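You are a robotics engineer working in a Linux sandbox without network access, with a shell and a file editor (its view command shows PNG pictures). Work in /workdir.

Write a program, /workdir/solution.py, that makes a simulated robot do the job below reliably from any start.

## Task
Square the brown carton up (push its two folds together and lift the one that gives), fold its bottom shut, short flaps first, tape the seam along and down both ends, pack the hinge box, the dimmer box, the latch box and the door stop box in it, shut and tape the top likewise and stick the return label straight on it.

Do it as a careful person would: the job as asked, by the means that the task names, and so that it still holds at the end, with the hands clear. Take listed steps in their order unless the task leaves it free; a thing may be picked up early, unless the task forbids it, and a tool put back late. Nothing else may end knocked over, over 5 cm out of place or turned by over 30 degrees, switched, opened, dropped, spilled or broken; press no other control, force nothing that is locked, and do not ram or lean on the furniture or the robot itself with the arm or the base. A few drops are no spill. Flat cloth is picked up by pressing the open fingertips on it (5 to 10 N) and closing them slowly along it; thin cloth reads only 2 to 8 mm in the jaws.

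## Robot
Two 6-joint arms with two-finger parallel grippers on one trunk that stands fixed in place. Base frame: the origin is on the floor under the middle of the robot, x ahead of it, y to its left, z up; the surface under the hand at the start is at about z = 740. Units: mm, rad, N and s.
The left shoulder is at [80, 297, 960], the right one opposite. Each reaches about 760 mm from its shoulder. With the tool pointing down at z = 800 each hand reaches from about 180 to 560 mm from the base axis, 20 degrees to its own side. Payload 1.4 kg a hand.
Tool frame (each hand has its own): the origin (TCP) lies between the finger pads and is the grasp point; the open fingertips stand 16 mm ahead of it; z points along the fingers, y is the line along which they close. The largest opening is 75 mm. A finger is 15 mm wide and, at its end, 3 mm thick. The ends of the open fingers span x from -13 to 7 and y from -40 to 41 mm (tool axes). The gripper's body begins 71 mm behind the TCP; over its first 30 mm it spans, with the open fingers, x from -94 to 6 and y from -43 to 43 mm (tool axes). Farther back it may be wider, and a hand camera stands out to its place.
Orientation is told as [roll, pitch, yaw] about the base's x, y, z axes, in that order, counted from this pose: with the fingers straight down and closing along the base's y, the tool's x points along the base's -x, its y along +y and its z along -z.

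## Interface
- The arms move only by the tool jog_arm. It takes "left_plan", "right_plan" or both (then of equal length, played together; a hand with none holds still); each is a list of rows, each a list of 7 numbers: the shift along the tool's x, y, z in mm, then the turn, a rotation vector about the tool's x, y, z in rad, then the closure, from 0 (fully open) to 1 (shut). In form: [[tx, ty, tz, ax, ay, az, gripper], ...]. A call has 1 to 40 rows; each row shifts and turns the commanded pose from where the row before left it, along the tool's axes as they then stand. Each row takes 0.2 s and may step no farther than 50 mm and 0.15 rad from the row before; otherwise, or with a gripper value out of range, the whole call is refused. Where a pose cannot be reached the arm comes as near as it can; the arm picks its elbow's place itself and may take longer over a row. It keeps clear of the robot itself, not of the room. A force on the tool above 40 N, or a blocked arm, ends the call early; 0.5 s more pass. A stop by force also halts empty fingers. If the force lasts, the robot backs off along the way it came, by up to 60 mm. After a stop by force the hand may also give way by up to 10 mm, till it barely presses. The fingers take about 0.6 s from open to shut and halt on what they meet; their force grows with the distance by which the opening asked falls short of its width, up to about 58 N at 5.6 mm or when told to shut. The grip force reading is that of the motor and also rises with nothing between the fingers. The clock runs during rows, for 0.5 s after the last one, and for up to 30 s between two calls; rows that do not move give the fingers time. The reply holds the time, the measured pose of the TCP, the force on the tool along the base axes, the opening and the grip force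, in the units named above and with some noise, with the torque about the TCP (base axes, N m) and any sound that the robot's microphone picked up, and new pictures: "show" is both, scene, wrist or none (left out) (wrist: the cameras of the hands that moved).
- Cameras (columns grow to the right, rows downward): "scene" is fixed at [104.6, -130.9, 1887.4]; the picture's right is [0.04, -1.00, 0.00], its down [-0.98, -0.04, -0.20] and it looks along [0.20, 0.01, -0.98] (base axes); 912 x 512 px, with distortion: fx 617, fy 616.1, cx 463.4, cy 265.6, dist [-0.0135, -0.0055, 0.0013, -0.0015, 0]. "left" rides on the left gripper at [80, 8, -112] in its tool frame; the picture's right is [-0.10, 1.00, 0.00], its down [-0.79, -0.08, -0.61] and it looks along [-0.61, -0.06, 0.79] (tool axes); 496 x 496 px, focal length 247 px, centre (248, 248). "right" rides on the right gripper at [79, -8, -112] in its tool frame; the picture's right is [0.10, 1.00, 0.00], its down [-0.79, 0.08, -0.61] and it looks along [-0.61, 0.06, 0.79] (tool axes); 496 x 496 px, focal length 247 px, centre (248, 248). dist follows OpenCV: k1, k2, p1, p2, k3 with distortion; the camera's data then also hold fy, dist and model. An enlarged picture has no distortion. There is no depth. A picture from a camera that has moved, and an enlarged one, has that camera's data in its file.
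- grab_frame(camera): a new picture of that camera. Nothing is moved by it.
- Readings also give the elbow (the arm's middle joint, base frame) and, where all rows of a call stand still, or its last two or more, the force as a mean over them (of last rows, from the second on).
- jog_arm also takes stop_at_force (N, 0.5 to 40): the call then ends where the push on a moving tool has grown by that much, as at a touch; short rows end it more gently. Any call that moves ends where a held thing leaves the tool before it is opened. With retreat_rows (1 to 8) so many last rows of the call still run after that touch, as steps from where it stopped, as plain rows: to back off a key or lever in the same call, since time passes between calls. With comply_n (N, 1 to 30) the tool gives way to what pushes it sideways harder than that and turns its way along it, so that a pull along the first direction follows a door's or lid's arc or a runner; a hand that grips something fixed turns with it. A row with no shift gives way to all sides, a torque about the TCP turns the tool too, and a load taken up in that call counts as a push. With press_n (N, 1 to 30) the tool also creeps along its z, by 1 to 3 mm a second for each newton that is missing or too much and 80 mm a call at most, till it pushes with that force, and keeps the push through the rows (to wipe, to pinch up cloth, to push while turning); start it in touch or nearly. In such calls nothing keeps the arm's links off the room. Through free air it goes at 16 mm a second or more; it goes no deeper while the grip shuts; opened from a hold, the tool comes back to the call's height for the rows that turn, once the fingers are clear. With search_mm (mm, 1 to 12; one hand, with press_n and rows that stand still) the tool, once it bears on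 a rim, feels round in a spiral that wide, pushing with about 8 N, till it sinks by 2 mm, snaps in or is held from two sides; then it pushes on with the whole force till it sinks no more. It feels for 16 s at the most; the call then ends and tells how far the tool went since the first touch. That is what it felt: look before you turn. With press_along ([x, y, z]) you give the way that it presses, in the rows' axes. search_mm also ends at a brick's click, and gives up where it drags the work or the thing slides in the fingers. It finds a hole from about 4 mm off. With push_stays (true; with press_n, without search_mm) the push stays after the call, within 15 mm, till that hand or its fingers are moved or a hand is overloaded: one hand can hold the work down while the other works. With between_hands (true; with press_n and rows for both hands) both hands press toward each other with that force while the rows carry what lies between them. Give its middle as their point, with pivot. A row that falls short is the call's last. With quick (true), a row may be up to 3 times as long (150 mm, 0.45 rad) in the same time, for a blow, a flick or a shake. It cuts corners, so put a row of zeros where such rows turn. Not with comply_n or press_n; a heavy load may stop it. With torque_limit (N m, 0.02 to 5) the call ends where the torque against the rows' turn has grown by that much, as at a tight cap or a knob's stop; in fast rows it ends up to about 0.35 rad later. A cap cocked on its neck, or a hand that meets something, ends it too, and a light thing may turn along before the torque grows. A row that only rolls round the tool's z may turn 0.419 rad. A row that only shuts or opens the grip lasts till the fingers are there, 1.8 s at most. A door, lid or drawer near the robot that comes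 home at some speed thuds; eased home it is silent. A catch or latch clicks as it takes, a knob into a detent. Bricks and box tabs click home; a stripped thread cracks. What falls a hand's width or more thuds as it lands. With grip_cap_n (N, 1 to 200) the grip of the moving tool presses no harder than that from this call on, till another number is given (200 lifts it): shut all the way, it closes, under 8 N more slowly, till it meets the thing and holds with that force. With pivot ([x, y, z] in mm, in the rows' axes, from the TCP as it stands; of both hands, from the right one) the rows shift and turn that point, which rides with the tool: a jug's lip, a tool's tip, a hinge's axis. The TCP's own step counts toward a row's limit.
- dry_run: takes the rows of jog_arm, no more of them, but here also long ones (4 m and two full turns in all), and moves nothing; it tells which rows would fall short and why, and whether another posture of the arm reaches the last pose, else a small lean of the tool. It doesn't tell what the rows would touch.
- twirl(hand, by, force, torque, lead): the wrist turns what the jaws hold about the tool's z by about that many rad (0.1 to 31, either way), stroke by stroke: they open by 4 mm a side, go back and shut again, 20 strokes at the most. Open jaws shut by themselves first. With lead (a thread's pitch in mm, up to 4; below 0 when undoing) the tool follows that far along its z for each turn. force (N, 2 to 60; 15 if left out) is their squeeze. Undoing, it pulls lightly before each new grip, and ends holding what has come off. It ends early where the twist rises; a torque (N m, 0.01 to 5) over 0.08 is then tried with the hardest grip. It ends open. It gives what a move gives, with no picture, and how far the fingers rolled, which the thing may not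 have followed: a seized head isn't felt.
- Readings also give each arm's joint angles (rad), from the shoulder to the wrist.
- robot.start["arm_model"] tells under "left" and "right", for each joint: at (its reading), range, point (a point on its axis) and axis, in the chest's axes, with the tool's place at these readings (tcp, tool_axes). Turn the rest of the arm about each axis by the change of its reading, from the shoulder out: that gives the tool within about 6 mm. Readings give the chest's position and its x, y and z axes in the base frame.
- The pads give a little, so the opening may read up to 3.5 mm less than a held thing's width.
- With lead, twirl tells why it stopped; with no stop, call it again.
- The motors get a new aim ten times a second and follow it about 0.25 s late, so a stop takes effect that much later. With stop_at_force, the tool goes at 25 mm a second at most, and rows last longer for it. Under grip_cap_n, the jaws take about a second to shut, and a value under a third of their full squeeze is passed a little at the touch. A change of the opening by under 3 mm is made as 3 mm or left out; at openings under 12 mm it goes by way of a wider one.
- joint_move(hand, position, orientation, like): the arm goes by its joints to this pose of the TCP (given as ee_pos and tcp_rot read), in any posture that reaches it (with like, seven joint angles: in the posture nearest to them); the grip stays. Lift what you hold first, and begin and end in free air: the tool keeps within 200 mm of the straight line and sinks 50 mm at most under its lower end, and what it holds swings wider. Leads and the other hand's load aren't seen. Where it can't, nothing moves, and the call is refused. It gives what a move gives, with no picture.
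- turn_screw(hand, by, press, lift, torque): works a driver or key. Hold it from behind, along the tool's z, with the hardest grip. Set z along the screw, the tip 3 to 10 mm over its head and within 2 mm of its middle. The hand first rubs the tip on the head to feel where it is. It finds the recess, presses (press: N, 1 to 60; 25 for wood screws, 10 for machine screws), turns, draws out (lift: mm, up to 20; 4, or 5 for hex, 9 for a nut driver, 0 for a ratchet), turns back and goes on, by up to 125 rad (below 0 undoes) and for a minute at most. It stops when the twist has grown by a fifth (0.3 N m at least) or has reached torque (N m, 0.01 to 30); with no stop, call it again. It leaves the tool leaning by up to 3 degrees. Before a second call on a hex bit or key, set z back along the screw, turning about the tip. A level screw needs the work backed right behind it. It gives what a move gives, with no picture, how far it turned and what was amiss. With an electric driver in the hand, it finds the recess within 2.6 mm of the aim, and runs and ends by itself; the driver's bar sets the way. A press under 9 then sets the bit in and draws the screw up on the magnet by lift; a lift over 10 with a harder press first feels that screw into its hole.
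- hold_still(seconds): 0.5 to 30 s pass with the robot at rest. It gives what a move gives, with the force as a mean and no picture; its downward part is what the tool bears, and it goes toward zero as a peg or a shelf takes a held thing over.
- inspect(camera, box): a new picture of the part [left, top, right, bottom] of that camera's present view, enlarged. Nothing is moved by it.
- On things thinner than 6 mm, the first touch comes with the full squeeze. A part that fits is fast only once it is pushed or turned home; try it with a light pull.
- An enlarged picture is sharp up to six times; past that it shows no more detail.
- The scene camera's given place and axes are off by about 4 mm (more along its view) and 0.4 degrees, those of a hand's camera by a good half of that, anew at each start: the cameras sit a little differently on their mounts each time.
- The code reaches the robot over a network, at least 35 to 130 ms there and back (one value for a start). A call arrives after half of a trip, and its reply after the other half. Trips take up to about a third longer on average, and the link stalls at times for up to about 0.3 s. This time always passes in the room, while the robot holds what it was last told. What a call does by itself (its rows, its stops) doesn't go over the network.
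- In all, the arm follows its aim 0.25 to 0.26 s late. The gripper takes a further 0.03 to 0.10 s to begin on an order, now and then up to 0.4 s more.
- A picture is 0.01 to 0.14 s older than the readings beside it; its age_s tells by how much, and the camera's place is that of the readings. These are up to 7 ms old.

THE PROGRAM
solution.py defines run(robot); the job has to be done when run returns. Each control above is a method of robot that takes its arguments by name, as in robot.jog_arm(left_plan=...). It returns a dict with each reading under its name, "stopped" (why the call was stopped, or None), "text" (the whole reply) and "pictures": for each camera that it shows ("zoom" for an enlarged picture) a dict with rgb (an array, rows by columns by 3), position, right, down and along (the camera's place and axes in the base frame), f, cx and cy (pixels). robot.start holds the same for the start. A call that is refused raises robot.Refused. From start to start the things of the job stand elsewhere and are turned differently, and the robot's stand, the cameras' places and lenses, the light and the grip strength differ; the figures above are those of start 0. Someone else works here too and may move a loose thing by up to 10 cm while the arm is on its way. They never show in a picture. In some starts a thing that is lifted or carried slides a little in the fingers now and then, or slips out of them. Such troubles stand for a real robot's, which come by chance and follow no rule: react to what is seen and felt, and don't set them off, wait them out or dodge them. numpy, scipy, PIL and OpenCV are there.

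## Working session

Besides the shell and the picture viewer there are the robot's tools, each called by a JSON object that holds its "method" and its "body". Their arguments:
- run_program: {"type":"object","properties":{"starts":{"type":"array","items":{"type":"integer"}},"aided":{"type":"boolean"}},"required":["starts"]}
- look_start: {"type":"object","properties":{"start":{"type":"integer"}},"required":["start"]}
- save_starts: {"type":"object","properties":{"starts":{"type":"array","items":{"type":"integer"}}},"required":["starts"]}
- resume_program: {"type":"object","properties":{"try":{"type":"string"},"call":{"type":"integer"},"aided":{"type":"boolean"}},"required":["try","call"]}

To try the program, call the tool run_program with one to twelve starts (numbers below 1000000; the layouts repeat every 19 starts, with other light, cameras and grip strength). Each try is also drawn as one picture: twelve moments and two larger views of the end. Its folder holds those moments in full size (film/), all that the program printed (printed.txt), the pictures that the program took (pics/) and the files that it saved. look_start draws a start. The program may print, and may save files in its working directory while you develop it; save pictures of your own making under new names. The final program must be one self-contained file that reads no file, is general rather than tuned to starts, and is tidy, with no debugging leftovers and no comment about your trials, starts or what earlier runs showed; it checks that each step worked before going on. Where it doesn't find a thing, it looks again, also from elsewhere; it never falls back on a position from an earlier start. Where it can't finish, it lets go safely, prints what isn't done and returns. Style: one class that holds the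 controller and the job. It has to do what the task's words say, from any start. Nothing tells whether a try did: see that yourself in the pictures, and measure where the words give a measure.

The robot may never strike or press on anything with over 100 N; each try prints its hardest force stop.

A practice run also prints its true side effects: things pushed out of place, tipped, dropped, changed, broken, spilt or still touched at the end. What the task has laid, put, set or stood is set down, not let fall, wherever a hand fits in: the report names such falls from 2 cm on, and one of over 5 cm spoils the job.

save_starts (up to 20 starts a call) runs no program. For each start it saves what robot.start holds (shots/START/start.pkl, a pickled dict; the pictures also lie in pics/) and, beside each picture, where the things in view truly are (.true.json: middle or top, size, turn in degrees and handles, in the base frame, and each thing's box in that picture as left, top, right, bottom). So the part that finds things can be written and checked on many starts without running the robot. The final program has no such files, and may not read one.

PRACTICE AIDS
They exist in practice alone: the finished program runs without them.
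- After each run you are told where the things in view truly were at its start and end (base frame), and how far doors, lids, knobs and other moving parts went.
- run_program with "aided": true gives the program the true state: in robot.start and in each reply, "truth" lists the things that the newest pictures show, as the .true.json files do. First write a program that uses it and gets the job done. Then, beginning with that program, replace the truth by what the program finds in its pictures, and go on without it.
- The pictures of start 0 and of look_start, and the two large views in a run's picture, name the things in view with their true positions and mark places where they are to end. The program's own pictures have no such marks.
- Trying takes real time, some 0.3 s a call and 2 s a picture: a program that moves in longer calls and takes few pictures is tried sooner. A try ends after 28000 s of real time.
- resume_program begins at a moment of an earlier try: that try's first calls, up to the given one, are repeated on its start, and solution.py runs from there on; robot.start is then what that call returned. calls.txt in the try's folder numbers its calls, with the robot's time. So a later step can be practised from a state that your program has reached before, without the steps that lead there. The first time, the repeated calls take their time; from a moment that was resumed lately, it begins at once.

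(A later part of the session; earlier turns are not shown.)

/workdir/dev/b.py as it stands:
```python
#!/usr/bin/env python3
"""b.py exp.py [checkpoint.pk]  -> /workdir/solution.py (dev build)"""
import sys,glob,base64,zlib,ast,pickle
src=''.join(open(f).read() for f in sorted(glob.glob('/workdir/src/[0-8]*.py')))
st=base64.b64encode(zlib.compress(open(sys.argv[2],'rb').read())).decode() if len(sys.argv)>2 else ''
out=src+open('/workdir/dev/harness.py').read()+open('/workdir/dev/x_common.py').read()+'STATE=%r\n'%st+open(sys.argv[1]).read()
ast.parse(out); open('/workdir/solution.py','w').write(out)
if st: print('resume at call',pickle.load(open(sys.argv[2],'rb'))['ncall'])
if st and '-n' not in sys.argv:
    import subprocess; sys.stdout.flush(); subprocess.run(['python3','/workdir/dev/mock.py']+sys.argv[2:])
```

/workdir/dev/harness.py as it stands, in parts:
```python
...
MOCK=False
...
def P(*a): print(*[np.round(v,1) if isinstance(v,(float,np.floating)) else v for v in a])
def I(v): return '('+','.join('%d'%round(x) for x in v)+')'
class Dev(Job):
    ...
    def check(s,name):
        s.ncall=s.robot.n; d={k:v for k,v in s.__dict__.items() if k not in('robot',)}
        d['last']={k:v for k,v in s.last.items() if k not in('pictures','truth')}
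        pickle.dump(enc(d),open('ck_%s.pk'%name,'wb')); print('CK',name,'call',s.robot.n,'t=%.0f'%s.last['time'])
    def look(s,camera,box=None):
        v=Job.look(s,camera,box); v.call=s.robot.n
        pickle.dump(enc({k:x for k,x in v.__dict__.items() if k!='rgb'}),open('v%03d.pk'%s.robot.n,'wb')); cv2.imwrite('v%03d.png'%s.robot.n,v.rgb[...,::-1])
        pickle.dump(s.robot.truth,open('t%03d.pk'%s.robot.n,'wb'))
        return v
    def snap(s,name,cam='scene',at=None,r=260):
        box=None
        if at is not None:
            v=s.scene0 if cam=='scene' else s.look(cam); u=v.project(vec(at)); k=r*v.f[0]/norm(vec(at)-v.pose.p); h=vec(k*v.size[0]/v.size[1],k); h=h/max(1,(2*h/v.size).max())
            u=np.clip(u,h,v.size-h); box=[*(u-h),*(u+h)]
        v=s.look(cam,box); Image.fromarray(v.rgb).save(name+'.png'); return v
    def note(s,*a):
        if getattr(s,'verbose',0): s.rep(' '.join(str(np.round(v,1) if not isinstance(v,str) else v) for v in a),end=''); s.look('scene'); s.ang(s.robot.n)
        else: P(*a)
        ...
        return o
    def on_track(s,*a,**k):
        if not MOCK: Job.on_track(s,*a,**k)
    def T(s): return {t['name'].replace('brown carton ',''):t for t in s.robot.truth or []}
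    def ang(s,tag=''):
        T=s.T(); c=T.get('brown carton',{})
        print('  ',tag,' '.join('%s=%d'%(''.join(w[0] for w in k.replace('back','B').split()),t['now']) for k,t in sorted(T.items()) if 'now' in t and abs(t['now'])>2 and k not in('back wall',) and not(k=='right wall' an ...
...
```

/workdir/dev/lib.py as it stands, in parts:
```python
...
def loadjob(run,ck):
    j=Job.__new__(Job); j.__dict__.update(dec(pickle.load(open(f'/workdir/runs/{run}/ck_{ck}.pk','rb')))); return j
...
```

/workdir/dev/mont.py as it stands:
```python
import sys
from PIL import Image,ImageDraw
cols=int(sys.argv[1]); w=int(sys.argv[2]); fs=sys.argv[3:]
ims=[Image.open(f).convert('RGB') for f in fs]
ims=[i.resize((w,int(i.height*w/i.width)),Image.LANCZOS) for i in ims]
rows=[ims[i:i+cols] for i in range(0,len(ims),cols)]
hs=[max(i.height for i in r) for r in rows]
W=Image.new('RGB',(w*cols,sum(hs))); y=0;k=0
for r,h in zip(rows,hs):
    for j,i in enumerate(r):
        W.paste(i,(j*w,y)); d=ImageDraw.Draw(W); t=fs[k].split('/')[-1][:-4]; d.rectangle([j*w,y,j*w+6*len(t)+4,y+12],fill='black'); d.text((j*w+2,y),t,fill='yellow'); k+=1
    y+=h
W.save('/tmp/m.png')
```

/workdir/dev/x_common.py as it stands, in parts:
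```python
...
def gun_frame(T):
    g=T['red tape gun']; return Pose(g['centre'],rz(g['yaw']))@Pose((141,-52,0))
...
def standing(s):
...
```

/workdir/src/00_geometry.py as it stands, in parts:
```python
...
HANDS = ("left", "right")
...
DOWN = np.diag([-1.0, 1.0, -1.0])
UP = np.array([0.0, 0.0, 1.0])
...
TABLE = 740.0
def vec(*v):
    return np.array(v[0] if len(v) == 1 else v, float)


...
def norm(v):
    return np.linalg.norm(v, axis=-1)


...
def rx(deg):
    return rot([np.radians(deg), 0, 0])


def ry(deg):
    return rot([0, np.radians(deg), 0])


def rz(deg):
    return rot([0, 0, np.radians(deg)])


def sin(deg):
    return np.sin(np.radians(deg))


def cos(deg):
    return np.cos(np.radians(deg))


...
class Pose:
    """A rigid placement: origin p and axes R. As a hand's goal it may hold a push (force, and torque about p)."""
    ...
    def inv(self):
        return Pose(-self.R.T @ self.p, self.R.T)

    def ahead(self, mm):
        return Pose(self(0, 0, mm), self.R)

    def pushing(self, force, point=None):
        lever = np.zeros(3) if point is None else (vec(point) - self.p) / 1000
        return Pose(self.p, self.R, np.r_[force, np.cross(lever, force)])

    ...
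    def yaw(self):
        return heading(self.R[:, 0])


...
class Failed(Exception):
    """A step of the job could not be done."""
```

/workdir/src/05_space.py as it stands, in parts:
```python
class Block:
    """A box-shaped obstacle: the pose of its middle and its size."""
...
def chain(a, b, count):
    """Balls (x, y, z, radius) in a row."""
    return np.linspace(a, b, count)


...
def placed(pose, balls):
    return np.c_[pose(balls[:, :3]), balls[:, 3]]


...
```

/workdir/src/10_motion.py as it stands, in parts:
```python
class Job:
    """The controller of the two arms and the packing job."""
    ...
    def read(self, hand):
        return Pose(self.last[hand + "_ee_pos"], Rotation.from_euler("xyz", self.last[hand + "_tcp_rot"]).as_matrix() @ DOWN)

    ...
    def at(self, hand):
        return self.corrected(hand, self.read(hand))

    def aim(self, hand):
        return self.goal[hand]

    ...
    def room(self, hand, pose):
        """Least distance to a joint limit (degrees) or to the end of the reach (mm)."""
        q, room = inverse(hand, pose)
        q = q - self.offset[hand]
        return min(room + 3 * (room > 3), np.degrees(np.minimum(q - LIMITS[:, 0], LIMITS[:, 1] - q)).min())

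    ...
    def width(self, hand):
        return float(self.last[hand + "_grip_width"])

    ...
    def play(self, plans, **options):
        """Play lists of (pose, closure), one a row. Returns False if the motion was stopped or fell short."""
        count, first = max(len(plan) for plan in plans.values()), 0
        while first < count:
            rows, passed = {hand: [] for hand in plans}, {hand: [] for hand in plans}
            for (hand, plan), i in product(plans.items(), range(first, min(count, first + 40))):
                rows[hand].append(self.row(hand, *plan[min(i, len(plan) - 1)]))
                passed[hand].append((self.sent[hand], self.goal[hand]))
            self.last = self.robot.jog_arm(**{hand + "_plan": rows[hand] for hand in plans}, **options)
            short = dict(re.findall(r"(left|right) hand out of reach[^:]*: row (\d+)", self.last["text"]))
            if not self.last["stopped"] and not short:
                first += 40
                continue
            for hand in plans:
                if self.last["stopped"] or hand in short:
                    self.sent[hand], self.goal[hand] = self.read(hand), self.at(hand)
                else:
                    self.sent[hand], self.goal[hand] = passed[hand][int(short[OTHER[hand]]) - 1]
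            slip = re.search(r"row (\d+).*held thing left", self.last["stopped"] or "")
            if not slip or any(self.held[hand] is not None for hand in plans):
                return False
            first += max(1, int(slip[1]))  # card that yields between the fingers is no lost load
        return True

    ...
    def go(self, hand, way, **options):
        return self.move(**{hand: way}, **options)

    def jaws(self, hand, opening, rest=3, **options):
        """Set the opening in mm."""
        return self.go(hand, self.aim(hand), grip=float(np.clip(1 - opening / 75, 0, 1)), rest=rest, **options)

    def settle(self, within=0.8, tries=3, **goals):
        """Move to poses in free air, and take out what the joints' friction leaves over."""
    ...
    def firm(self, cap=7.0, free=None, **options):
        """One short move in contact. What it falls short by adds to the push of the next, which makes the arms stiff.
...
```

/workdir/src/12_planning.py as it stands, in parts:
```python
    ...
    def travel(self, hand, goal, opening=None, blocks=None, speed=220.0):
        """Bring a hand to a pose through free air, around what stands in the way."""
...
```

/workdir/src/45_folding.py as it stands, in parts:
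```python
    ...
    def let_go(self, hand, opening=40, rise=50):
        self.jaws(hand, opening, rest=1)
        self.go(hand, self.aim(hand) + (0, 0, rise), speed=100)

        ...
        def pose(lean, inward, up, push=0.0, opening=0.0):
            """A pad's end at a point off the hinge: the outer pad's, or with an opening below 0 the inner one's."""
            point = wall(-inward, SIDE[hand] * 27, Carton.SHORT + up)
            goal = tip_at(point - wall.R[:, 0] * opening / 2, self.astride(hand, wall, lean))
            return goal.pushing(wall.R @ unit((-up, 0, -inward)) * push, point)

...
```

View /tmp/m.png

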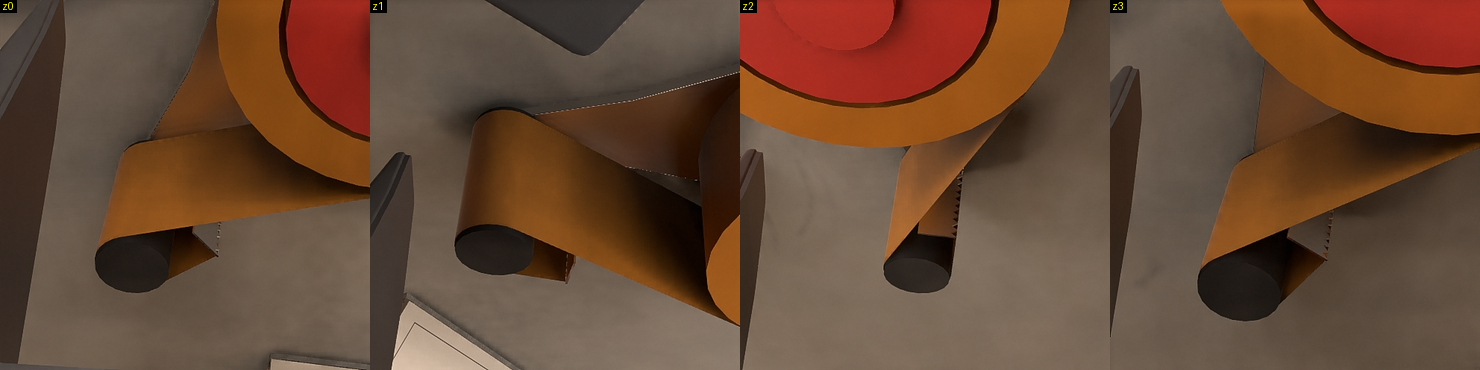

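```bash
cd /workdir && cat >> src/05_space.py <<'E'
E
cat > src/50_taping.py <<'E'

    # ---- the tape gun

    def take_gun(self, grasp):
        """Grip the lying gun's handle and lift it."""
        goal = self.gun @ grasp
        self.travel("right", goal + 60 * UP, 55)
        self.settle(right=goal)
        self.jaws("right", 0, grip_cap_n=200)
        if not 15 < self.width("right") < 26:
            raise Failed("the tape gun's handle was missed")
        self.hold = self.gun.inv() @ self.at("right")
        self.hold.p[1] = grasp.p[1]
        self.load["right"], self.held["right"] = (Gun.WEIGHT, self.hold.inv()(Gun.MIDDLE)), placed(self.hold.inv(), Gun.BALLS)
        self.things.pop("gun", None)
        self.go("right", goal + 70 * UP, speed=80)

    def lay_gun(self, place):
        goal = place @ self.hold
        self.travel("right", goal + 70 * UP)
        self.go("right", [goal + 10 * UP, goal], speed=50, rest=1)
        self.load["right"] = self.held["right"] = None
        self.go("right", goal, rest=2)
        self.let_go("right", 55, 70)
        self.gun, self.things["gun"] = place, Gun.blocks(place)
E
python3 - <<'E'
p='/workdir/src/05_space.py'; s=open(p).read().rstrip('\n')
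s+='''


class Gun:
    """The tape gun. Its frame lies in the roller: x away from the handle, y to the roll's side, z up when it lies."""

    WEIGHT, MIDDLE, ROLLER, HEIGHT = 3.4, vec(-125, 45, 0), 12.0, TABLE + 29
    FOREHAND = Pose((-205, 34, -3), ry(-25) @ DOWN)
    BACKHAND = Pose((-184, 34, -3), ry(-15) @ rz(180) @ DOWN)
    BALLS = np.vstack([chain((-280, 34, 0, 16), (-176, 34, 0, 16), 6), chain((0, 0, -16, 13), (0, 0, 16, 13), 3), [(-35, 20, 0, 27)],
                       [(-107 + 27 * cos(a), 60 + 27 * sin(a), 0, 29) for a in range(0, 360, 60)]])

    @staticmethod
    def blocks(place):
        return [Block(place @ Pose(middle), size) for middle, size in
                (((-230, 34, 0), (128, 24, 30)), ((-107, 60, 0), (104, 104, 58)), ((-22, 10, 0), (68, 44, 54)))]

    @staticmethod
    def upright(tilt):
        """Its axes when it is drawn along +y with the handle leaning ahead."""
        return rx(-tilt) @ vec((0, 0, -1), (0, -1, 0), (-1, 0, 0))


'''
open(p,'w').write(s)
E
cat > dev/e13.py <<'E'
def run(robot):
    s=Dev(robot); s.look('scene'); c=s.carton; s.verbose=1
    s.gun=s.G0=gun_frame(s.T()); s.things.pop('red tape gun',None); s.things['gun']=Gun.blocks(s.gun); P(s.gun.p)
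    s.take_gun(Gun.FOREHAND); s.lay_gun(Pose((345,-205,Gun.HEIGHT),rz(85)))
    if not MOCK: s.look('scene'); s.gun=gun_frame(s.T()); P(s.gun.p,s.gun.yaw())
    s.check('ready')
    s.take_gun(Gun.BACKHAND)
    if not MOCK: standing(s); P(c.pose.p,c.pose.yaw())
    s.travel('right',c.pose@Pose((0,-160,20),Gun.upright(5))@s.hold); s.note('start'); s.snap('start',at=c.pose(0,-120,30),r=120); s.snap('startl','left')
    s.check('start')
E
python3 dev/b.py dev/e13.py runs/049_start8/ck_shut.pk
cat > /tmp/a.py <<'E'
exec(open('/workdir/dev/lib.py').read())
s=loadjob('049_start8','shut'); c=s.carton
for z in (876,792):
  c.pose.p[2]=z
  for y,h in ((-160,10),(-135,10),(-123,64),(0,64),(123,64),(135,10),(165,10)):
    print(z,y,h,[int(s.room('right',c.pose@Pose((0,y,h),Gun.upright(t))@Gun.BACKHAND)) for t in range(-30,71,10)])
E
python3 /tmp/a.py
```

```text
resume at call 202
Traceback (most recent call last):
  File "/workdir/dev/mock.py", line 22, in <module>
    with contextlib.redirect_stdout(o): run(m)
                                        ~~~^^^
  File "<string>", line 1077, in run
  File "<string>", line 1040, in gun_frame
KeyError: 'red tape gun'

mock: 0 s
876 -160 10 [41, 47, 54, 63, 59, 54, 50, 46, 42, 39, 30]
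876 -135 10 [43, 50, 58, 61, 57, 53, 50, 46, 43, 40, 31]
876 -123 64 [44, 51, 59, 68, 68, 64, 60, 56, 52, 48, 45]
876 0 64 [60, 62, 64, 65, 66, 64, 54, 46, 39, 34, 30]
876 123 64 [54, 59, 64, 65, 55, 46, 39, 32, 27, 22, 19]
876 135 10 [44, 49, 54, 59, 53, 45, 37, 31, 26, 21, 18]
876 165 10 [44, 50, 56, 58, 50, 42, 35, 29, 24, 19, 16]
792 -160 10 [41, 47, 54, 50, 46, 41, 38, 35, 32, 20, 8]
792 -135 10 [43, 50, 52, 48, 44, 40, 37, 35, 33, 22, 10]
792 -123 64 [44, 51, 58, 54, 51, 48, 45, 42, 40, 36, 24]
792 0 64 [47, 47, 48, 48, 49, 50, 51, 46, 39, 34, 30]
792 123 64 [40, 44, 48, 53, 55, 46, 39, 32, 27, 22, 19]
792 135 10 [34, 37, 41, 46, 51, 45, 37, 31, 26, 21, 18]
792 165 10 [34, 38, 43, 49, 50, 42, 35, 29, 24, 19, 16]
```

```bash
cd /workdir && cat >> dev/x_common.py <<'E'
def true_gun(s):
    for cam in ('scene','right','left'):
        s.look(cam)
        if 'red tape gun' in s.T() and not MOCK: s.gun=gun_frame(s.T()); P('gun',s.gun.p,s.gun.yaw()); break
    s.things.pop('red tape gun',None); s.things['gun']=Gun.blocks(s.gun)
E
cat > dev/e13.py <<'E'
def run(robot):
    s=Dev(robot); c=s.carton; s.verbose=1
    s.gun=s.G0=gun_frame({'red tape gun':dict(centre=(379,-271,769),yaw=3)}); true_gun(s)
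    s.take_gun(Gun.FOREHAND); s.lay_gun(Pose((345,-205,Gun.HEIGHT),rz(85)))
    true_gun(s)
    s.check('ready')
    s.take_gun(Gun.BACKHAND)
    if not MOCK: standing(s); P(c.pose.p,c.pose.yaw())
    s.travel('right',c.pose@Pose((0,-160,20),Gun.upright(5))@s.hold); s.note('start'); s.snap('start',at=c.pose(0,-120,30),r=120); s.snap('startl','left')
    s.check('start')
E
python3 dev/b.py dev/e13.py runs/049_start8/ck_shut.pk
```

```text
resume at call 202
Traceback (most recent call last):
  File "/workdir/dev/mock.py", line 22, in <module>
    with contextlib.redirect_stdout(o): run(m)
                                        ~~~^^^
  File "<string>", line 1083, in run
  File "<string>", line 931, in take_gun
Failed: the tape gun's handle was missed

mock: 7 s
```

```bash
cd /workdir && python3 - <<'E'
import re
p='src/10_motion.py'; s=open(p).read()
s=s[:s.index("    def on_track")]+'''    @staticmethod
    def need(condition, trouble):
        if not condition:
            raise Failed(trouble)

    def on_track(self, *hands, within=18.0):
        for hand in hands:
            point = self.point[hand]
            self.need(norm(self.at(hand)(point) - self.aim(hand)(point)) < within, "the %s hand was held back" % hand)
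'''
open(p,'w').write(s)
p='src/50_taping.py'; s=open(p).read()
s=s.replace('''        if not 15 < self.width("right") < 26:
            raise Failed("the tape gun's handle was missed")''','''        self.need(15 < self.width("right") < 26, "the tape gun's handle was missed")''')
open(p,'w').write(s)
p='dev/harness.py'; s=open(p).read()
s=s.replace("    def on_track(s,*a,**k):\n        if not MOCK: Job.on_track(s,*a,**k)\n","    def need(s,*a):\n        if not MOCK: Job.need(*a)\n")
open(p,'w').write(s)
E
python3 dev/b.py dev/e13.py runs/049_start8/ck_shut.pk
```

```text
resume at call 202
  !! room right -4.2 call 210
  !! room right -4.2 call 211
  !! room right -4.2 call 212
  !! room right -4.2 call 213
  !! room right -4.2 call 214
mock: 32 s
```

```bash
cd /workdir && sed -i 's/Pose((345,-205,Gun.HEIGHT),rz(85))/Pose((385,-225,Gun.HEIGHT),rz(72))/' dev/e13.py && python3 dev/b.py dev/e13.py runs/049_start8/ck_shut.pk
```

```text
resume at call 202
mock: 32 s
```

{"method": "resume_program", "body": {"try": "049_start8", "call": 202, "aided": true}}

```text
start 8: the program ran to its end; ended at 264 s after 29 calls; force stops 0; side effects: returns back bottom is still touched; returns front bottom is still touched; returns gun is still touched; picture: runs/050_start8/film.png
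truly, at the start (base frame, mm): brown carton middle [353.0, 120.0, 742.0], turned -89.0 degrees; hinge box middle [352.0, 436.0, 754.0], turned -103.0 degrees; brown carton inside top [308.0, 119.0, 828.0], turned -89.0 degrees; dimmer box middle [543.0, 418.0, 759.0], turned -9.0 degrees; latch box middle [405.0, 316.0, 756.0], turned 115.0 degrees; door stop box middle [550.0, 297.0, 757.0], turned -1.0 degrees; return label middle [464.0, -403.0, 815.0], turned -89.0 degrees; brown carton back bottom flap middle [262.0, -52.0, 752.0], turned to 0.0 degrees (shut 90.0, open 0.0); brown carton back wall middle [356.0, -50.0, 752.0], turned to 178.0 degrees (shut 90.0, open 0.0); brown carton front bottom flap middle [259.0, 118.0, 742.0], turned to 0.0 degrees (shut 90.0, open 0.0); brown carton left bottom flap middle [262.0, 153.0, 749.0], turned to 0.0 degrees (shut 90.0, open 0.0); brown carton back top flap middle [450.0, -48.0, 752.0], turned to 0.0 degrees (shut 90.0, open 0.0); brown carton left wall middle [352.0, 155.0, 749.0], turned to 2.0 degrees (shut 90.0, open 0.0); brown carton front top flap middle [447.0, 122.0, 742.0], turned to 0.0 degrees (shut 90.0, open 0.0); brown carton left top flap middle [442.0, 157.0, 749.0], turned to 0.0 degrees (shut 90.0, open 0.0); red tape gun middle [379.0, -271.0, 769.0], turned 3.0 degrees
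truly, at the end (base frame, mm): brown carton middle [345.0, -67.0, 876.0], turned -54.0 degrees; hinge box middle [352.0, 436.0, 754.0], turned -103.0 degrees; brown carton inside top [415.0, -15.0, 921.0], turned -54.0 degrees; dimmer box middle [543.0, 418.0, 759.0], turned -9.0 degrees; latch box middle [405.0, 316.0, 756.0], turned 115.0 degrees; door stop box middle [550.0, 297.0, 757.0], turned -1.0 degrees; return label middle [464.0, -403.0, 815.0], turned -89.0 degrees; brown carton left bottom flap middle [370.0, 45.0, 923.0], turned to 90.0 degrees (shut 90.0, open 0.0); brown carton left wall middle [346.0, 81.0, 876.0], turned to 87.7 degrees (shut 90.0, open 0.0); red tape gun middle [528.0, -184.0, 1030.0], turned -71.0 degrees; brown carton front bottom flap middle [380.0, -41.0, 927.0], turned to 90.3 degrees (shut 90.0, open 0.0); brown carton back bottom flap middle [455.0, 5.0, 927.0], turned to 90.3 degrees (shut 90.0, open 0.0); brown carton back wall middle [489.0, 31.0, 876.0], turned to 92.3 degrees (shut 90.0, open 0.0); brown carton left top flap middle [346.0, 81.0, 787.0], turned to -0.0 degrees (shut 90.0, open 0.0); brown carton right bottom flap middle [465.0, -81.0, 923.0], turned to 90.0 degrees (shut 90.0, open 0.0); brown carton front top flap middle [346.0, -66.0, 783.0], turned to 1.4 degrees (shut 90.0, open 0.0)
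truly, parts that move: brown carton back bottom flap turns from 90 (shut) to 0 (open) degrees: 0 at the start, -5.6 to 90.3 on the way, 90.3 at the end; brown carton back wall turns from 90 (shut) to 0 (open) degrees: 178 at the start, 92 to 178 on the way, 92.3 at the end; brown carton front bottom flap turns from 90 (shut) to 0 (open) degrees: 0 at the start, -10.4 to 90.3 on the way, 90.3 at the end; brown carton left bottom flap turns from 90 (shut) to 0 (open) degrees: 0 at the start, 0 to 91.5 on the way, 90 at the end; brown carton back top flap turns from 90 (shut) to 0 (open) degrees: 0 at the start, 0 to 6.4 on the way, 6.3 at the end; brown carton left wall turns from 90 (shut) to 0 (open) degrees: 2 at the start, 2 to 88 on the way, 87.7 at the end; brown carton front top flap turns from 90 (shut) to 0 (open) degrees: 0 at the start, -0.6 to 1.4 on the way, 1.4 at the end; brown carton left top flap turns from 90 (shut) to 0 (open) degrees: 0 at the start, 0 to 0 on the way, -0 at the end
gun [ 391. -238.  769.] 72.0
CK ready call 218 t=245
[417. -18. 876.] 36.0
start |l e(-2,1,-3) P(0,0,-18) w44 |r e(-2,-1,-8) P(0,0,0) w22   229 Bbf=90 fbf=90 lbf=90 lw=87 rbf=90 (345,-67,876) -54.0
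CK start call 231 t=264
```

```bash
cd /workdir && python3 dev/mont.py 2 700 runs/050_start8/start.png runs/050_start8/startl.png
```

```text
(no output)
```

View /tmp/m.png

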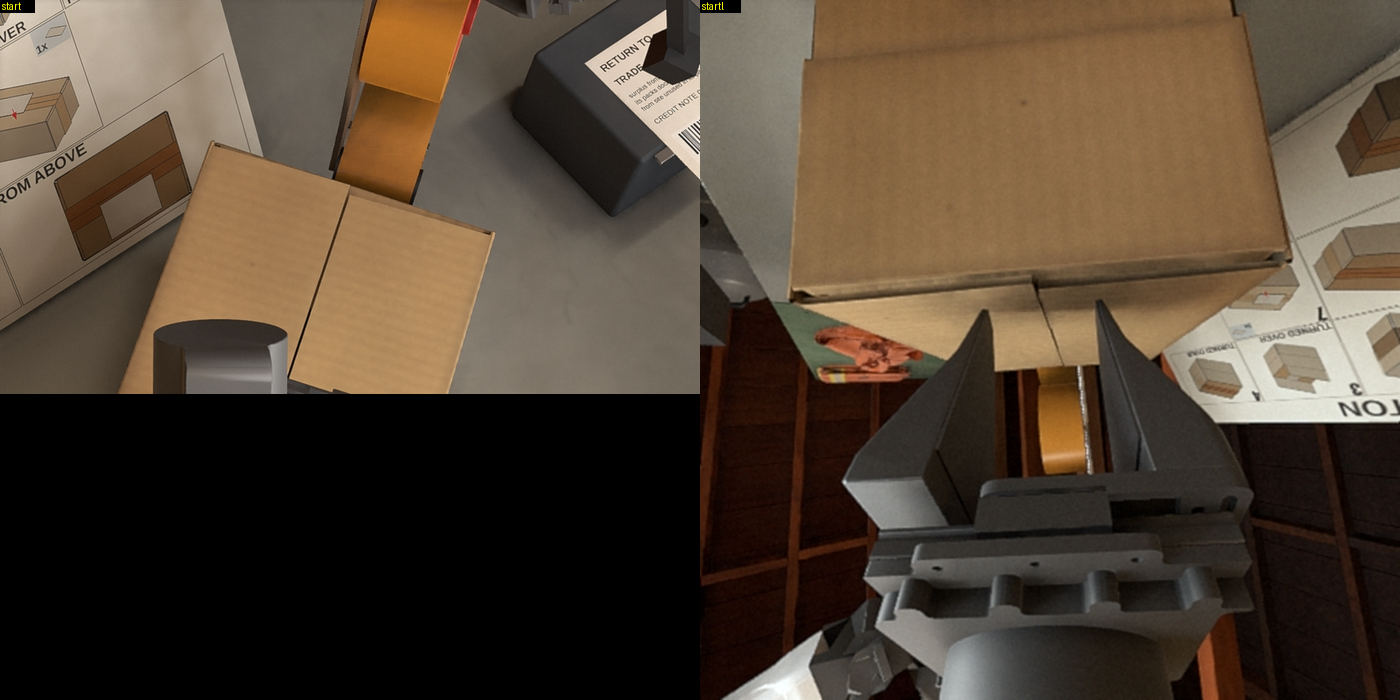

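```bash
cd /workdir && cat > dev/e14.py <<'E'
def run(robot):
    s=Dev(robot); c=s.carton; s.verbose=0; C=c.pose; s.point['right']=s.hold.inv().p
    hold=s.aim('left').ahead(0); pin=C(0,94,52)
    def st(y,z,tilt,fy=0,fz=0,snap=None):
        G=C@Pose((8,y,z),Gun.upright(tilt)); F=C.R@vec(0,fy,fz)
        s.firm(right=(G@s.hold).pushing(F,G.p),left=hold.pushing(-18*UP-0.5*F*(1,1,0),pin),free={'left':UP},cap=8)
        g=C.inv()@s.at('right')@s.hold.inv(); P(I((y,z,tilt)),'at',I(g.p),'t%d'%np.degrees(np.arcsin(g.R[2,1])),'P',I(s.aim('right').push[:3]@C.R),'L',I(C.inv()(s.at('left')(0,0,16))),s.last.get('sound') or '')
        if snap: s.snap(snap,at=C(0,-70,40),r=130); s.ang()
    st(-150,10,5); st(-145,10,5); st(-137,10,5); st(-135,10,5,3); st(-135,10,5,5,snap='a')
    st(-135,22,5,5,2); st(-135,36,5,5,3); st(-135,50,5,5,3,snap='b'); st(-131,60,10,6,0); st(-122,64,15,5,-4); st(-105,64,20,5,-6,snap='c'); st(-80,64,20,5,-6); st(-50,64,20,5,-6,snap='d')
    s.check('half'); print(s.last['text'][:150])
E
python3 dev/b.py dev/e14.py runs/050_start8/ck_start.pk
```

```text
resume at call 231
mock: 12 s
```

{"method": "resume_program", "body": {"try": "050_start8", "call": 231, "aided": true}}

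```text
start 8: the program ran to its end; ended at 280 s after 17 calls; force stops 0; side effects: returns back bottom is still touched; returns front bottom is still touched; picture: runs/051_start8/film.png
truly, at the start (base frame, mm): brown carton middle [353.0, 120.0, 742.0], turned -89.0 degrees; hinge box middle [352.0, 436.0, 754.0], turned -103.0 degrees; brown carton inside top [308.0, 119.0, 828.0], turned -89.0 degrees; dimmer box middle [543.0, 418.0, 759.0], turned -9.0 degrees; latch box middle [405.0, 316.0, 756.0], turned 115.0 degrees; door stop box middle [550.0, 297.0, 757.0], turned -1.0 degrees; return label middle [464.0, -403.0, 815.0], turned -89.0 degrees; brown carton back bottom flap middle [262.0, -52.0, 752.0], turned to 0.0 degrees (shut 90.0, open 0.0); brown carton back wall middle [356.0, -50.0, 752.0], turned to 178.0 degrees (shut 90.0, open 0.0); brown carton front bottom flap middle [259.0, 118.0, 742.0], turned to 0.0 degrees (shut 90.0, open 0.0); brown carton left bottom flap middle [262.0, 153.0, 749.0], turned to 0.0 degrees (shut 90.0, open 0.0); brown carton back top flap middle [450.0, -48.0, 752.0], turned to 0.0 degrees (shut 90.0, open 0.0); brown carton left wall middle [352.0, 155.0, 749.0], turned to 2.0 degrees (shut 90.0, open 0.0); brown carton front top flap middle [447.0, 122.0, 742.0], turned to 0.0 degrees (shut 90.0, open 0.0); brown carton left top flap middle [442.0, 157.0, 749.0], turned to 0.0 degrees (shut 90.0, open 0.0); red tape gun middle [379.0, -271.0, 769.0], turned 3.0 degrees
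truly, at the end (base frame, mm): brown carton middle [351.0, -73.0, 879.0], turned -54.0 degrees; hinge box middle [352.0, 436.0, 754.0], turned -103.0 degrees; brown carton inside top [421.0, -22.0, 923.0], turned -54.0 degrees; dimmer box middle [543.0, 418.0, 759.0], turned -9.0 degrees; latch box middle [405.0, 316.0, 756.0], turned 115.0 degrees; door stop box middle [550.0, 297.0, 757.0], turned -1.0 degrees; return label middle [464.0, -403.0, 815.0], turned -89.0 degrees; brown carton left bottom flap middle [376.0, 39.0, 924.0], turned to 89.5 degrees (shut 90.0, open 0.0); brown carton left wall middle [353.0, 74.0, 876.0], turned to 87.7 degrees (shut 90.0, open 0.0); brown carton front bottom flap middle [385.0, -47.0, 936.0], turned to 80.9 degrees (shut 90.0, open 0.0); brown carton back bottom flap middle [461.0, -1.0, 936.0], turned to 80.6 degrees (shut 90.0, open 0.0); brown carton back wall middle [496.0, 23.0, 879.0], turned to 92.3 degrees (shut 90.0, open 0.0); brown carton left top flap middle [354.0, 73.0, 786.0], turned to -0.0 degrees (shut 90.0, open 0.0); brown carton right bottom flap middle [470.0, -87.0, 927.0], turned to 89.5 degrees (shut 90.0, open 0.0); brown carton front top flap middle [353.0, -73.0, 785.0], turned to 1.7 degrees (shut 90.0, open 0.0); brown carton back top flap middle [496.0, 21.0, 785.0], turned to 1.2 degrees (shut 90.0, open 0.0)
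truly, parts that move: brown carton back bottom flap turns from 90 (shut) to 0 (open) degrees: 0 at the start, 0 to 90.3 on the way, 80.6 at the end; brown carton back wall turns from 90 (shut) to 0 (open) degrees: 178 at the start, 92.3 to 178 on the way, 92.3 at the end; brown carton front bottom flap turns from 90 (shut) to 0 (open) degrees: 0 at the start, 0 to 90.3 on the way, 80.9 at the end; brown carton left bottom flap turns from 90 (shut) to 0 (open) degrees: 0 at the start, 0 to 90 on the way, 89.5 at the end; brown carton back top flap turns from 90 (shut) to 0 (open) degrees: 0 at the start, 0 to 1.7 on the way, 1.2 at the end; brown carton left wall turns from 90 (shut) to 0 (open) degrees: 2 at the start, 2 to 87.7 on the way, 87.7 at the end; brown carton front top flap turns from 90 (shut) to 0 (open) degrees: 0 at the start, 0 to 1.7 on the way, 1.7 at the end; brown carton left top flap turns from 90 (shut) to 0 (open) degrees: 0 at the start, 0 to 0 on the way, -0 at the end
(-150,10,5) at (32,-163,45) t8 P (0,0,0) L (6,77,70) 
(-145,10,5) at (20,-152,25) t6 P (1,0,-3) L (4,87,65) 
(-137,10,5) at (13,-139,13) t5 P (1,0,-4) L (3,89,64) 
(-135,10,5) at (0,-99,3) t0 P (0,3,-4) L (4,89,64) 
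(-135,10,5) at (1,-94,3) t0 P (1,4,-4) L (2,88,64) 
    Bbf=79 fbf=80 lbf=89 lw=87 rbf=89 (353,-74,877) -54.0
(-135,22,5) at (21,-116,36) t3 P (1,2,-2) L (2,90,63) 
(-135,36,5) at (21,-131,48) t5 P (0,1,-2) L (3,90,63) 
(-135,50,5) at (15,-134,56) t5 P (0,1,-2) L (3,90,63) 
    Bbf=80 fbf=80 lbf=89 lw=87 rbf=89 (352,-73,878) -54.0
(-131,60,10) at (-15,-112,34) t6 P (-1,1,-5) L (2,90,63) 
(-122,64,15) at (-31,-116,19) t12 P (0,0,-8) L (3,91,63) 
(-105,64,20) at (-24,-96,20) t17 P (1,0,-9) L (2,91,63) 
    Bbf=80 fbf=80 lbf=89 lw=87 rbf=89 (351,-73,879) -54.0
(-80,64,20) at (-5,-80,41) t19 P (1,0,-6) L (2,91,63) 
(-50,64,20) at (3,-50,54) t20 P (1,0,-4) L (2,91,63) 
    Bbf=80 fbf=80 lbf=89 lw=87 rbf=89 (351,-73,879) -54.0
CK half call 248 t=279
time: 279.4
left_ee_pos: [358.3, 65.5, 953.1]
left_tcp_rot: [-0.019, -0.744, -0.92]
left_force: [2.1, -0.6, 6.2]
left_ft_torque: [-0.06, -0.05, 0.0]
l
```

```bash
cd /workdir && python3 dev/mont.py 2 700 runs/051_start8/[a-d].png
```

```text
(no output)
```

View /tmp/m.png

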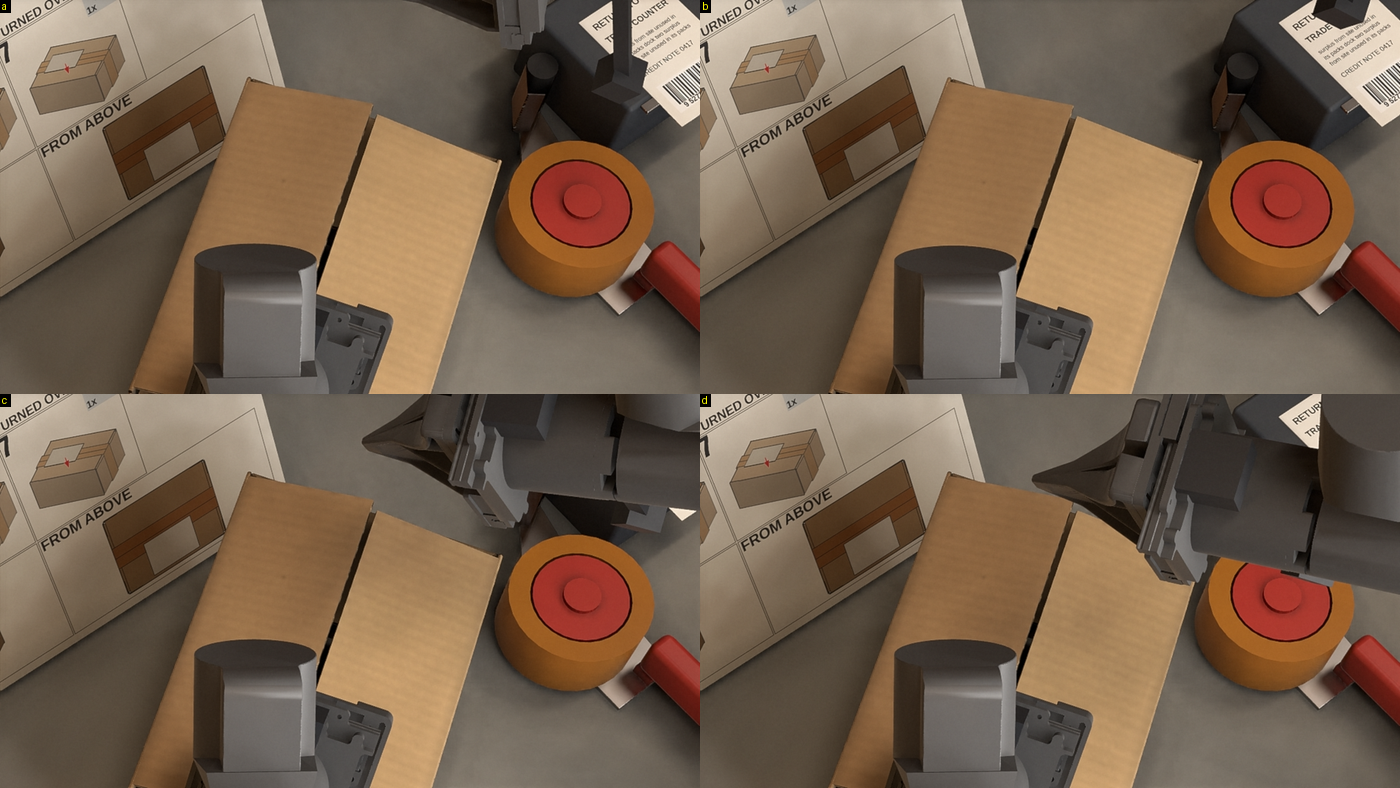

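```bash
cd /workdir && for r in 050 051; do echo == $r; head -3 runs/${r}_start8/calls.txt | cut -c1-200; sed -n '200,234p' runs/${r}_start8/calls.txt | cut -c1-130; done; head -2 runs/051_start8/log.txt | cut -c1-900; grep '^#228' runs/050_start8/log.txt | cut -c1-900
```

```text
== 050
1 0.1 s grab_frame
2 1.4 s jog_arm
3 4.9 s jog_arm
200 223.8 s jog_arm
201 223.9 s grab_frame
202 223.9 s inspect
203 224.0 s grab_frame
204 224.1 s grab_frame
205 224.2 s grab_frame
206 228.6 s jog_arm
207 230.3 s jog_arm
208 231.3 s jog_arm
209 232.2 s jog_arm
210 233.2 s jog_arm
211 234.7 s jog_arm
212 236.3 s jog_arm
213 239.1 s jog_arm
214 241.3 s jog_arm
215 242.4 s jog_arm
216 243.6 s jog_arm
217 244.9 s jog_arm
218 245.0 s grab_frame
219 250.9 s jog_arm
220 252.7 s jog_arm
221 253.7 s jog_arm
222 254.6 s jog_arm
223 256.4 s jog_arm
224 257.9 s jog_arm
225 258.0 s grab_frame
226 258.1 s grab_frame
227 258.1 s grab_frame
228 263.8 s jog_arm
229 263.9 s grab_frame
230 264.0 s inspect
231 264.3 s grab_frame
== 051
1 0.1 s grab_frame
2 1.4 s jog_arm
3 4.9 s jog_arm
200 223.8 s jog_arm
201 223.9 s grab_frame
202 223.9 s inspect
203 224.0 s grab_frame
204 224.1 s grab_frame
205 224.2 s grab_frame
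206 228.6 s jog_arm
207 230.3 s jog_arm
208 231.3 s jog_arm
209 232.2 s jog_arm
210 233.2 s jog_arm
211 234.7 s jog_arm
212 236.9 s jog_arm
213 239.7 s jog_arm
214 241.9 s jog_arm
215 243.1 s jog_arm
216 244.4 s jog_arm
217 245.8 s jog_arm
218 245.8 s grab_frame
219 251.8 s jog_arm
220 253.5 s jog_arm
221 254.5 s jog_arm
222 255.4 s jog_arm
223 257.0 s jog_arm
224 258.6 s jog_arm
225 258.6 s grab_frame
226 258.7 s grab_frame
227 258.8 s grab_frame
228 264.5 s jog_arm
229 264.5 s grab_frame
230 264.6 s inspect
231 264.9 s grab_frame
232 265.9 s jog_arm
233 266.9 s jog_arm
234 267.6 s jog_arm
#232 jog_arm {'left_plan': 2, 'right_plan': 2} | time: 265.9 left_ee_pos: [368.6, 57.0, 959.0] left_tcp_rot: [-0.012, -0.8, -0.925] left_force: [-2.5, 1.9, 0.6] left_ft_torque: [-0.09, -0.07, -0.02] left_grip_width: 44.4 left_grasp_force: 0.3 left_joint angles: [0.586, -0.024, 0.0, 2.093, 0.307, 1.319, -0.241] left_elbow: [71.0, 293.0, 1224.0] right_ee_pos: [533.2, -146.9, 1112.0] right_tcp_rot: [-0.975, -1.288, 1.548] right_force: [3.4, -0.2, 3.1] right_ft_torque: [-0.04, 0.07, 0.04] right_grip_width: 0.0 right_grasp_force: 39.6 right_joint angles: [0.232, 0.0, 0.0, 1.936, -0.199, 1.251, -0.29] right_elbow: [79.1, -295.1, 1224.0] left joints allow a turn about the tool's z of: [1.745, -2.443] right joints allow a turn about the tool's z of: [2.269, -1.745] chest position: [0.1, 0.0, 960.1] chest axes: [[1.0, 0.0, 0.0], [0.0, 1.0, 0.0], [0.0, 0.0, 1.0]]
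#233 jog_arm {'left_plan': 2, 'right_plan': 2} | time: 266.9 left_ee_pos: [361.3, 63.2, 954.8] left_tcp_rot: [-0.017, -0.76, -0.916] left_force: [-0.1, -0.3, 2.5] left_ft_torque: [-0.09, -0.03, 0.03] left_grip_width: 44.2 left_grasp_force: 0.1 left_joint angles: [0.59, -0.033, 0.0, 2.096, 0.353, 1.33, -0.243] left_elbow: [69.2, 294.0, 1223.8] right_ee_pos: [528.4, -143.0, 1091.1] right_tcp_rot: [-0.764, -1.272, 1.349] right_force: [0.0, -0.3, 0.9] right_ft_torque: [0.02, -0.02, 0.01] right_grip_width: 0.0 right_grasp_force: 39.0 right_joint angles: [0.244, 0.009, 0.0, 1.957, -0.169, 1.258, -0.279] right_elbow: [82.0, -294.8, 1224.1] left joints allow a turn about the tool's z of: [1.745, -2.443] right joints allow a turn about the tool's z of: [2.269, -1.745] chest position: [0.1, 0.0, 960.1] chest axes: [[1.0, 0.0, 0.0], [0.0, 1.0, 0.0], [0.0, 0.0, 1.0]]
#228 jog_arm {'right_plan': 24} | time: 263.8 left_ee_pos: [354.6, 67.8, 939.5] left_tcp_rot: [-0.037, -0.709, -0.9] left_force: [0.8, 0.3, 15.9] left_ft_torque: [-0.07, -0.16, 0.04] left_grip_width: 44.2 left_grasp_force: 0.1 left_joint angles: [0.592, -0.012, 0.0, 2.112, 0.367, 1.335, -0.241] left_elbow: [74.0, 291.0, 1223.8] right_ee_pos: [526.0, -162.3, 1077.8] right_tcp_rot: [-0.517, -1.236, 1.1] right_force: [-0.3, -0.1, -4.1] right_ft_torque: [0.08, 0.07, -0.08] right_grip_width: 21.9 right_grasp_force: 51.0 right_joint angles: [0.194, 0.012, 0.0, 1.937, -0.07, 1.223, -0.278] right_elbow: [83.0, -295.1, 1223.8] right joints allow a turn about the tool's z of: [2.269, -1.745] chest position: [-0.0, 0.0, 960.1] chest axes: [[1.0, 0.0, 0.0001], [0.0, 1.0, 0.0001], [-0.0001, -0.0001, 1.0]]
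```

```bash
cd /workdir && python3 dev/mont.py 2 700 runs/051_start8/film/00_* runs/050_start8/film/11_*
```

```text
(no output)
```

View /tmp/m.png

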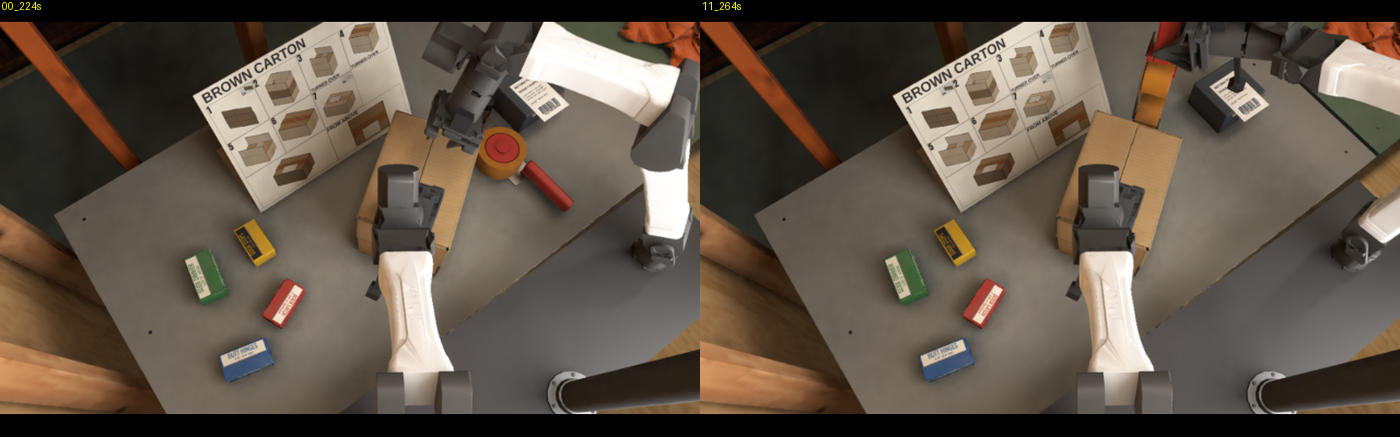

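```bash
cd /workdir && ls runs/051_start8/film runs/051_start8/pics | tr '\n' ' '; python3 dev/mont.py 3 480 runs/051_start8/film/0[1-6]_*; grep -E '^#(206|211|212)' runs/050_start8/log.txt | sed 's/left_ft.*right_ee/ right_ee/' | cut -c1-420
```

```text
runs/051_start8/film: 00_224s.png 01_224s.png 02_237s.png 03_237s.png 04_237s.png 05_252s.png 06_252s.png 07_266s.png 08_266s.png 09_266s.png 10_280s.png 11_280s.png  runs/051_start8/pics: 274_left.json 274_left.png 281_zoom.json 281_zoom.png 285_zoom.json 285_zoom.png 289_zoom.json 289_zoom.png 292_zoom.json 292_zoom.png #206 jog_arm {'right_plan': 18} | time: 228.6 left_ee_pos: [354.6, 67.7, 939.5] left_tcp_rot: [-0.037, -0.709, -0.903] left_force: [0.3, 0.4, 16.1]  right_ee_pos: [317.8, -300.5, 831.3] right_tcp_rot: [-0.096, -0.424, 0.164] right_force: [1.0, 0.6, -0.4] right_ft_torque: [0.02, 0.04, 0.01] right_grip_width: 54.7 right_grasp_force: 0.0 right_joint angles: [0.045, -0.082, 0.0, 2.559, 0.234, 1.618, -0.108] right_elbow: 
#211 jog_arm {'right_plan': 4, 'grip_cap_n': 200} | time: 234.7 left_ee_pos: [354.6, 67.7, 939.5] left_tcp_rot: [-0.037, -0.709, -0.903] left_force: [0.7, 0.5, 16.1] left_mean force: [0.53, 0.77, 16.37]  right_ee_pos: [319.3, -299.0, 768.1] right_tcp_rot: [-0.093, -0.432, 0.16] right_force: [-0.2, -0.1, 2.2] right_mean force: [-0.37, -0.13, 1.5] right_ft_torque: [-0.11, 0.25, 0.02] right_grip_width: 21.9 right_grasp_
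#212 jog_arm {'right_plan': 5} | time: 236.3 left_ee_pos: [354.6, 67.8, 939.5] left_tcp_rot: [-0.037, -0.709, -0.903] left_force: [1.5, 1.7, 16.8]  right_ee_pos: [312.8, -302.5, 835.8] right_tcp_rot: [-0.098, -0.409, 0.159] right_force: [0.9, 1.8, -8.9] right_ft_torque: [-0.14, 0.27, -0.06] right_grip_width: 21.9 right_grasp_force: 50.4 right_joint angles: [0.044, -0.103, 0.0, 2.55, 0.279, 1.623, -0.106] right_elbow:
```

View /tmp/m.png

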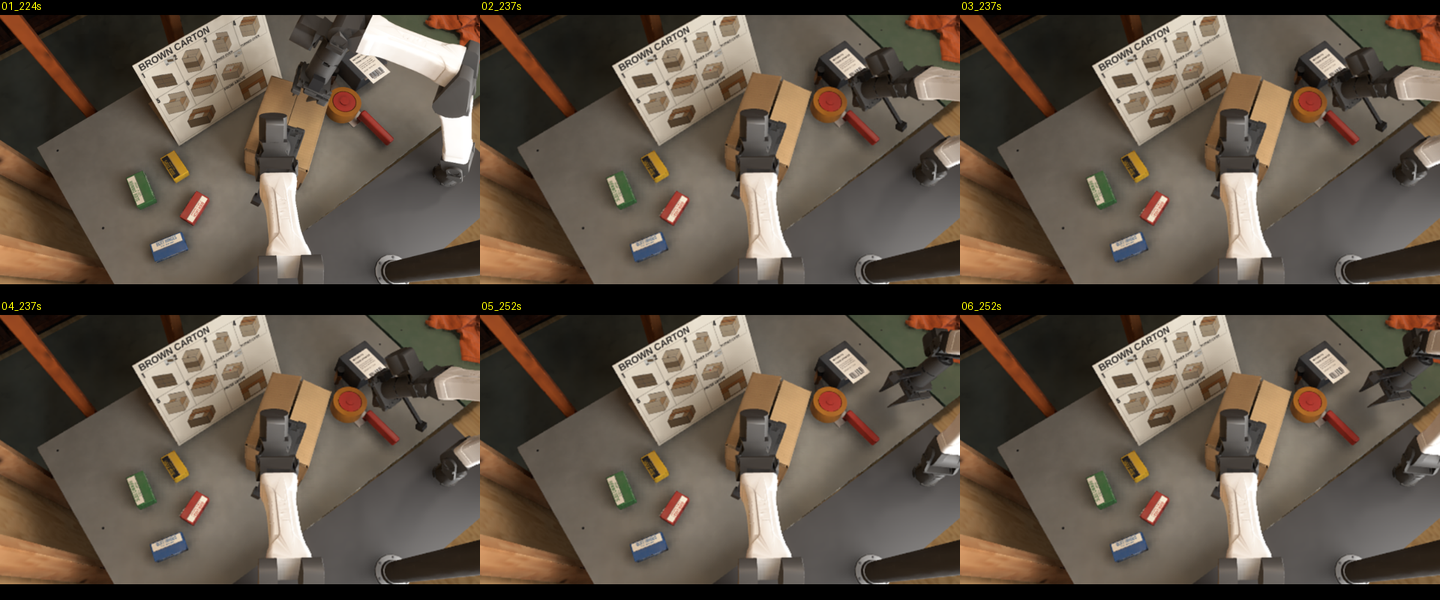

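```bash
cd /workdir && python3 - <<'E'
p='src/10_motion.py'; s=open(p).read()
s=s.replace('''            for hand in plans:
                if self.last["stopped"] or hand in short:
                    self.sent[hand], self.goal[hand] = self.read(hand), self.at(hand)
                else:''','''            for hand in HANDS:
                if self.last["stopped"] or hand in short:
                    self.sent[hand], self.goal[hand] = self.read(hand), self.at(hand)
                elif hand in plans:''')
open(p,'w').write(s)
E
sed -i 's/    hold=s.aim/    assert s.width("right")>15 or MOCK\n    hold=s.aim/' dev/e14.py; python3 dev/b.py dev/e14.py runs/050_start8/ck_start.pk
```

```text
resume at call 231
mock: 12 s
```

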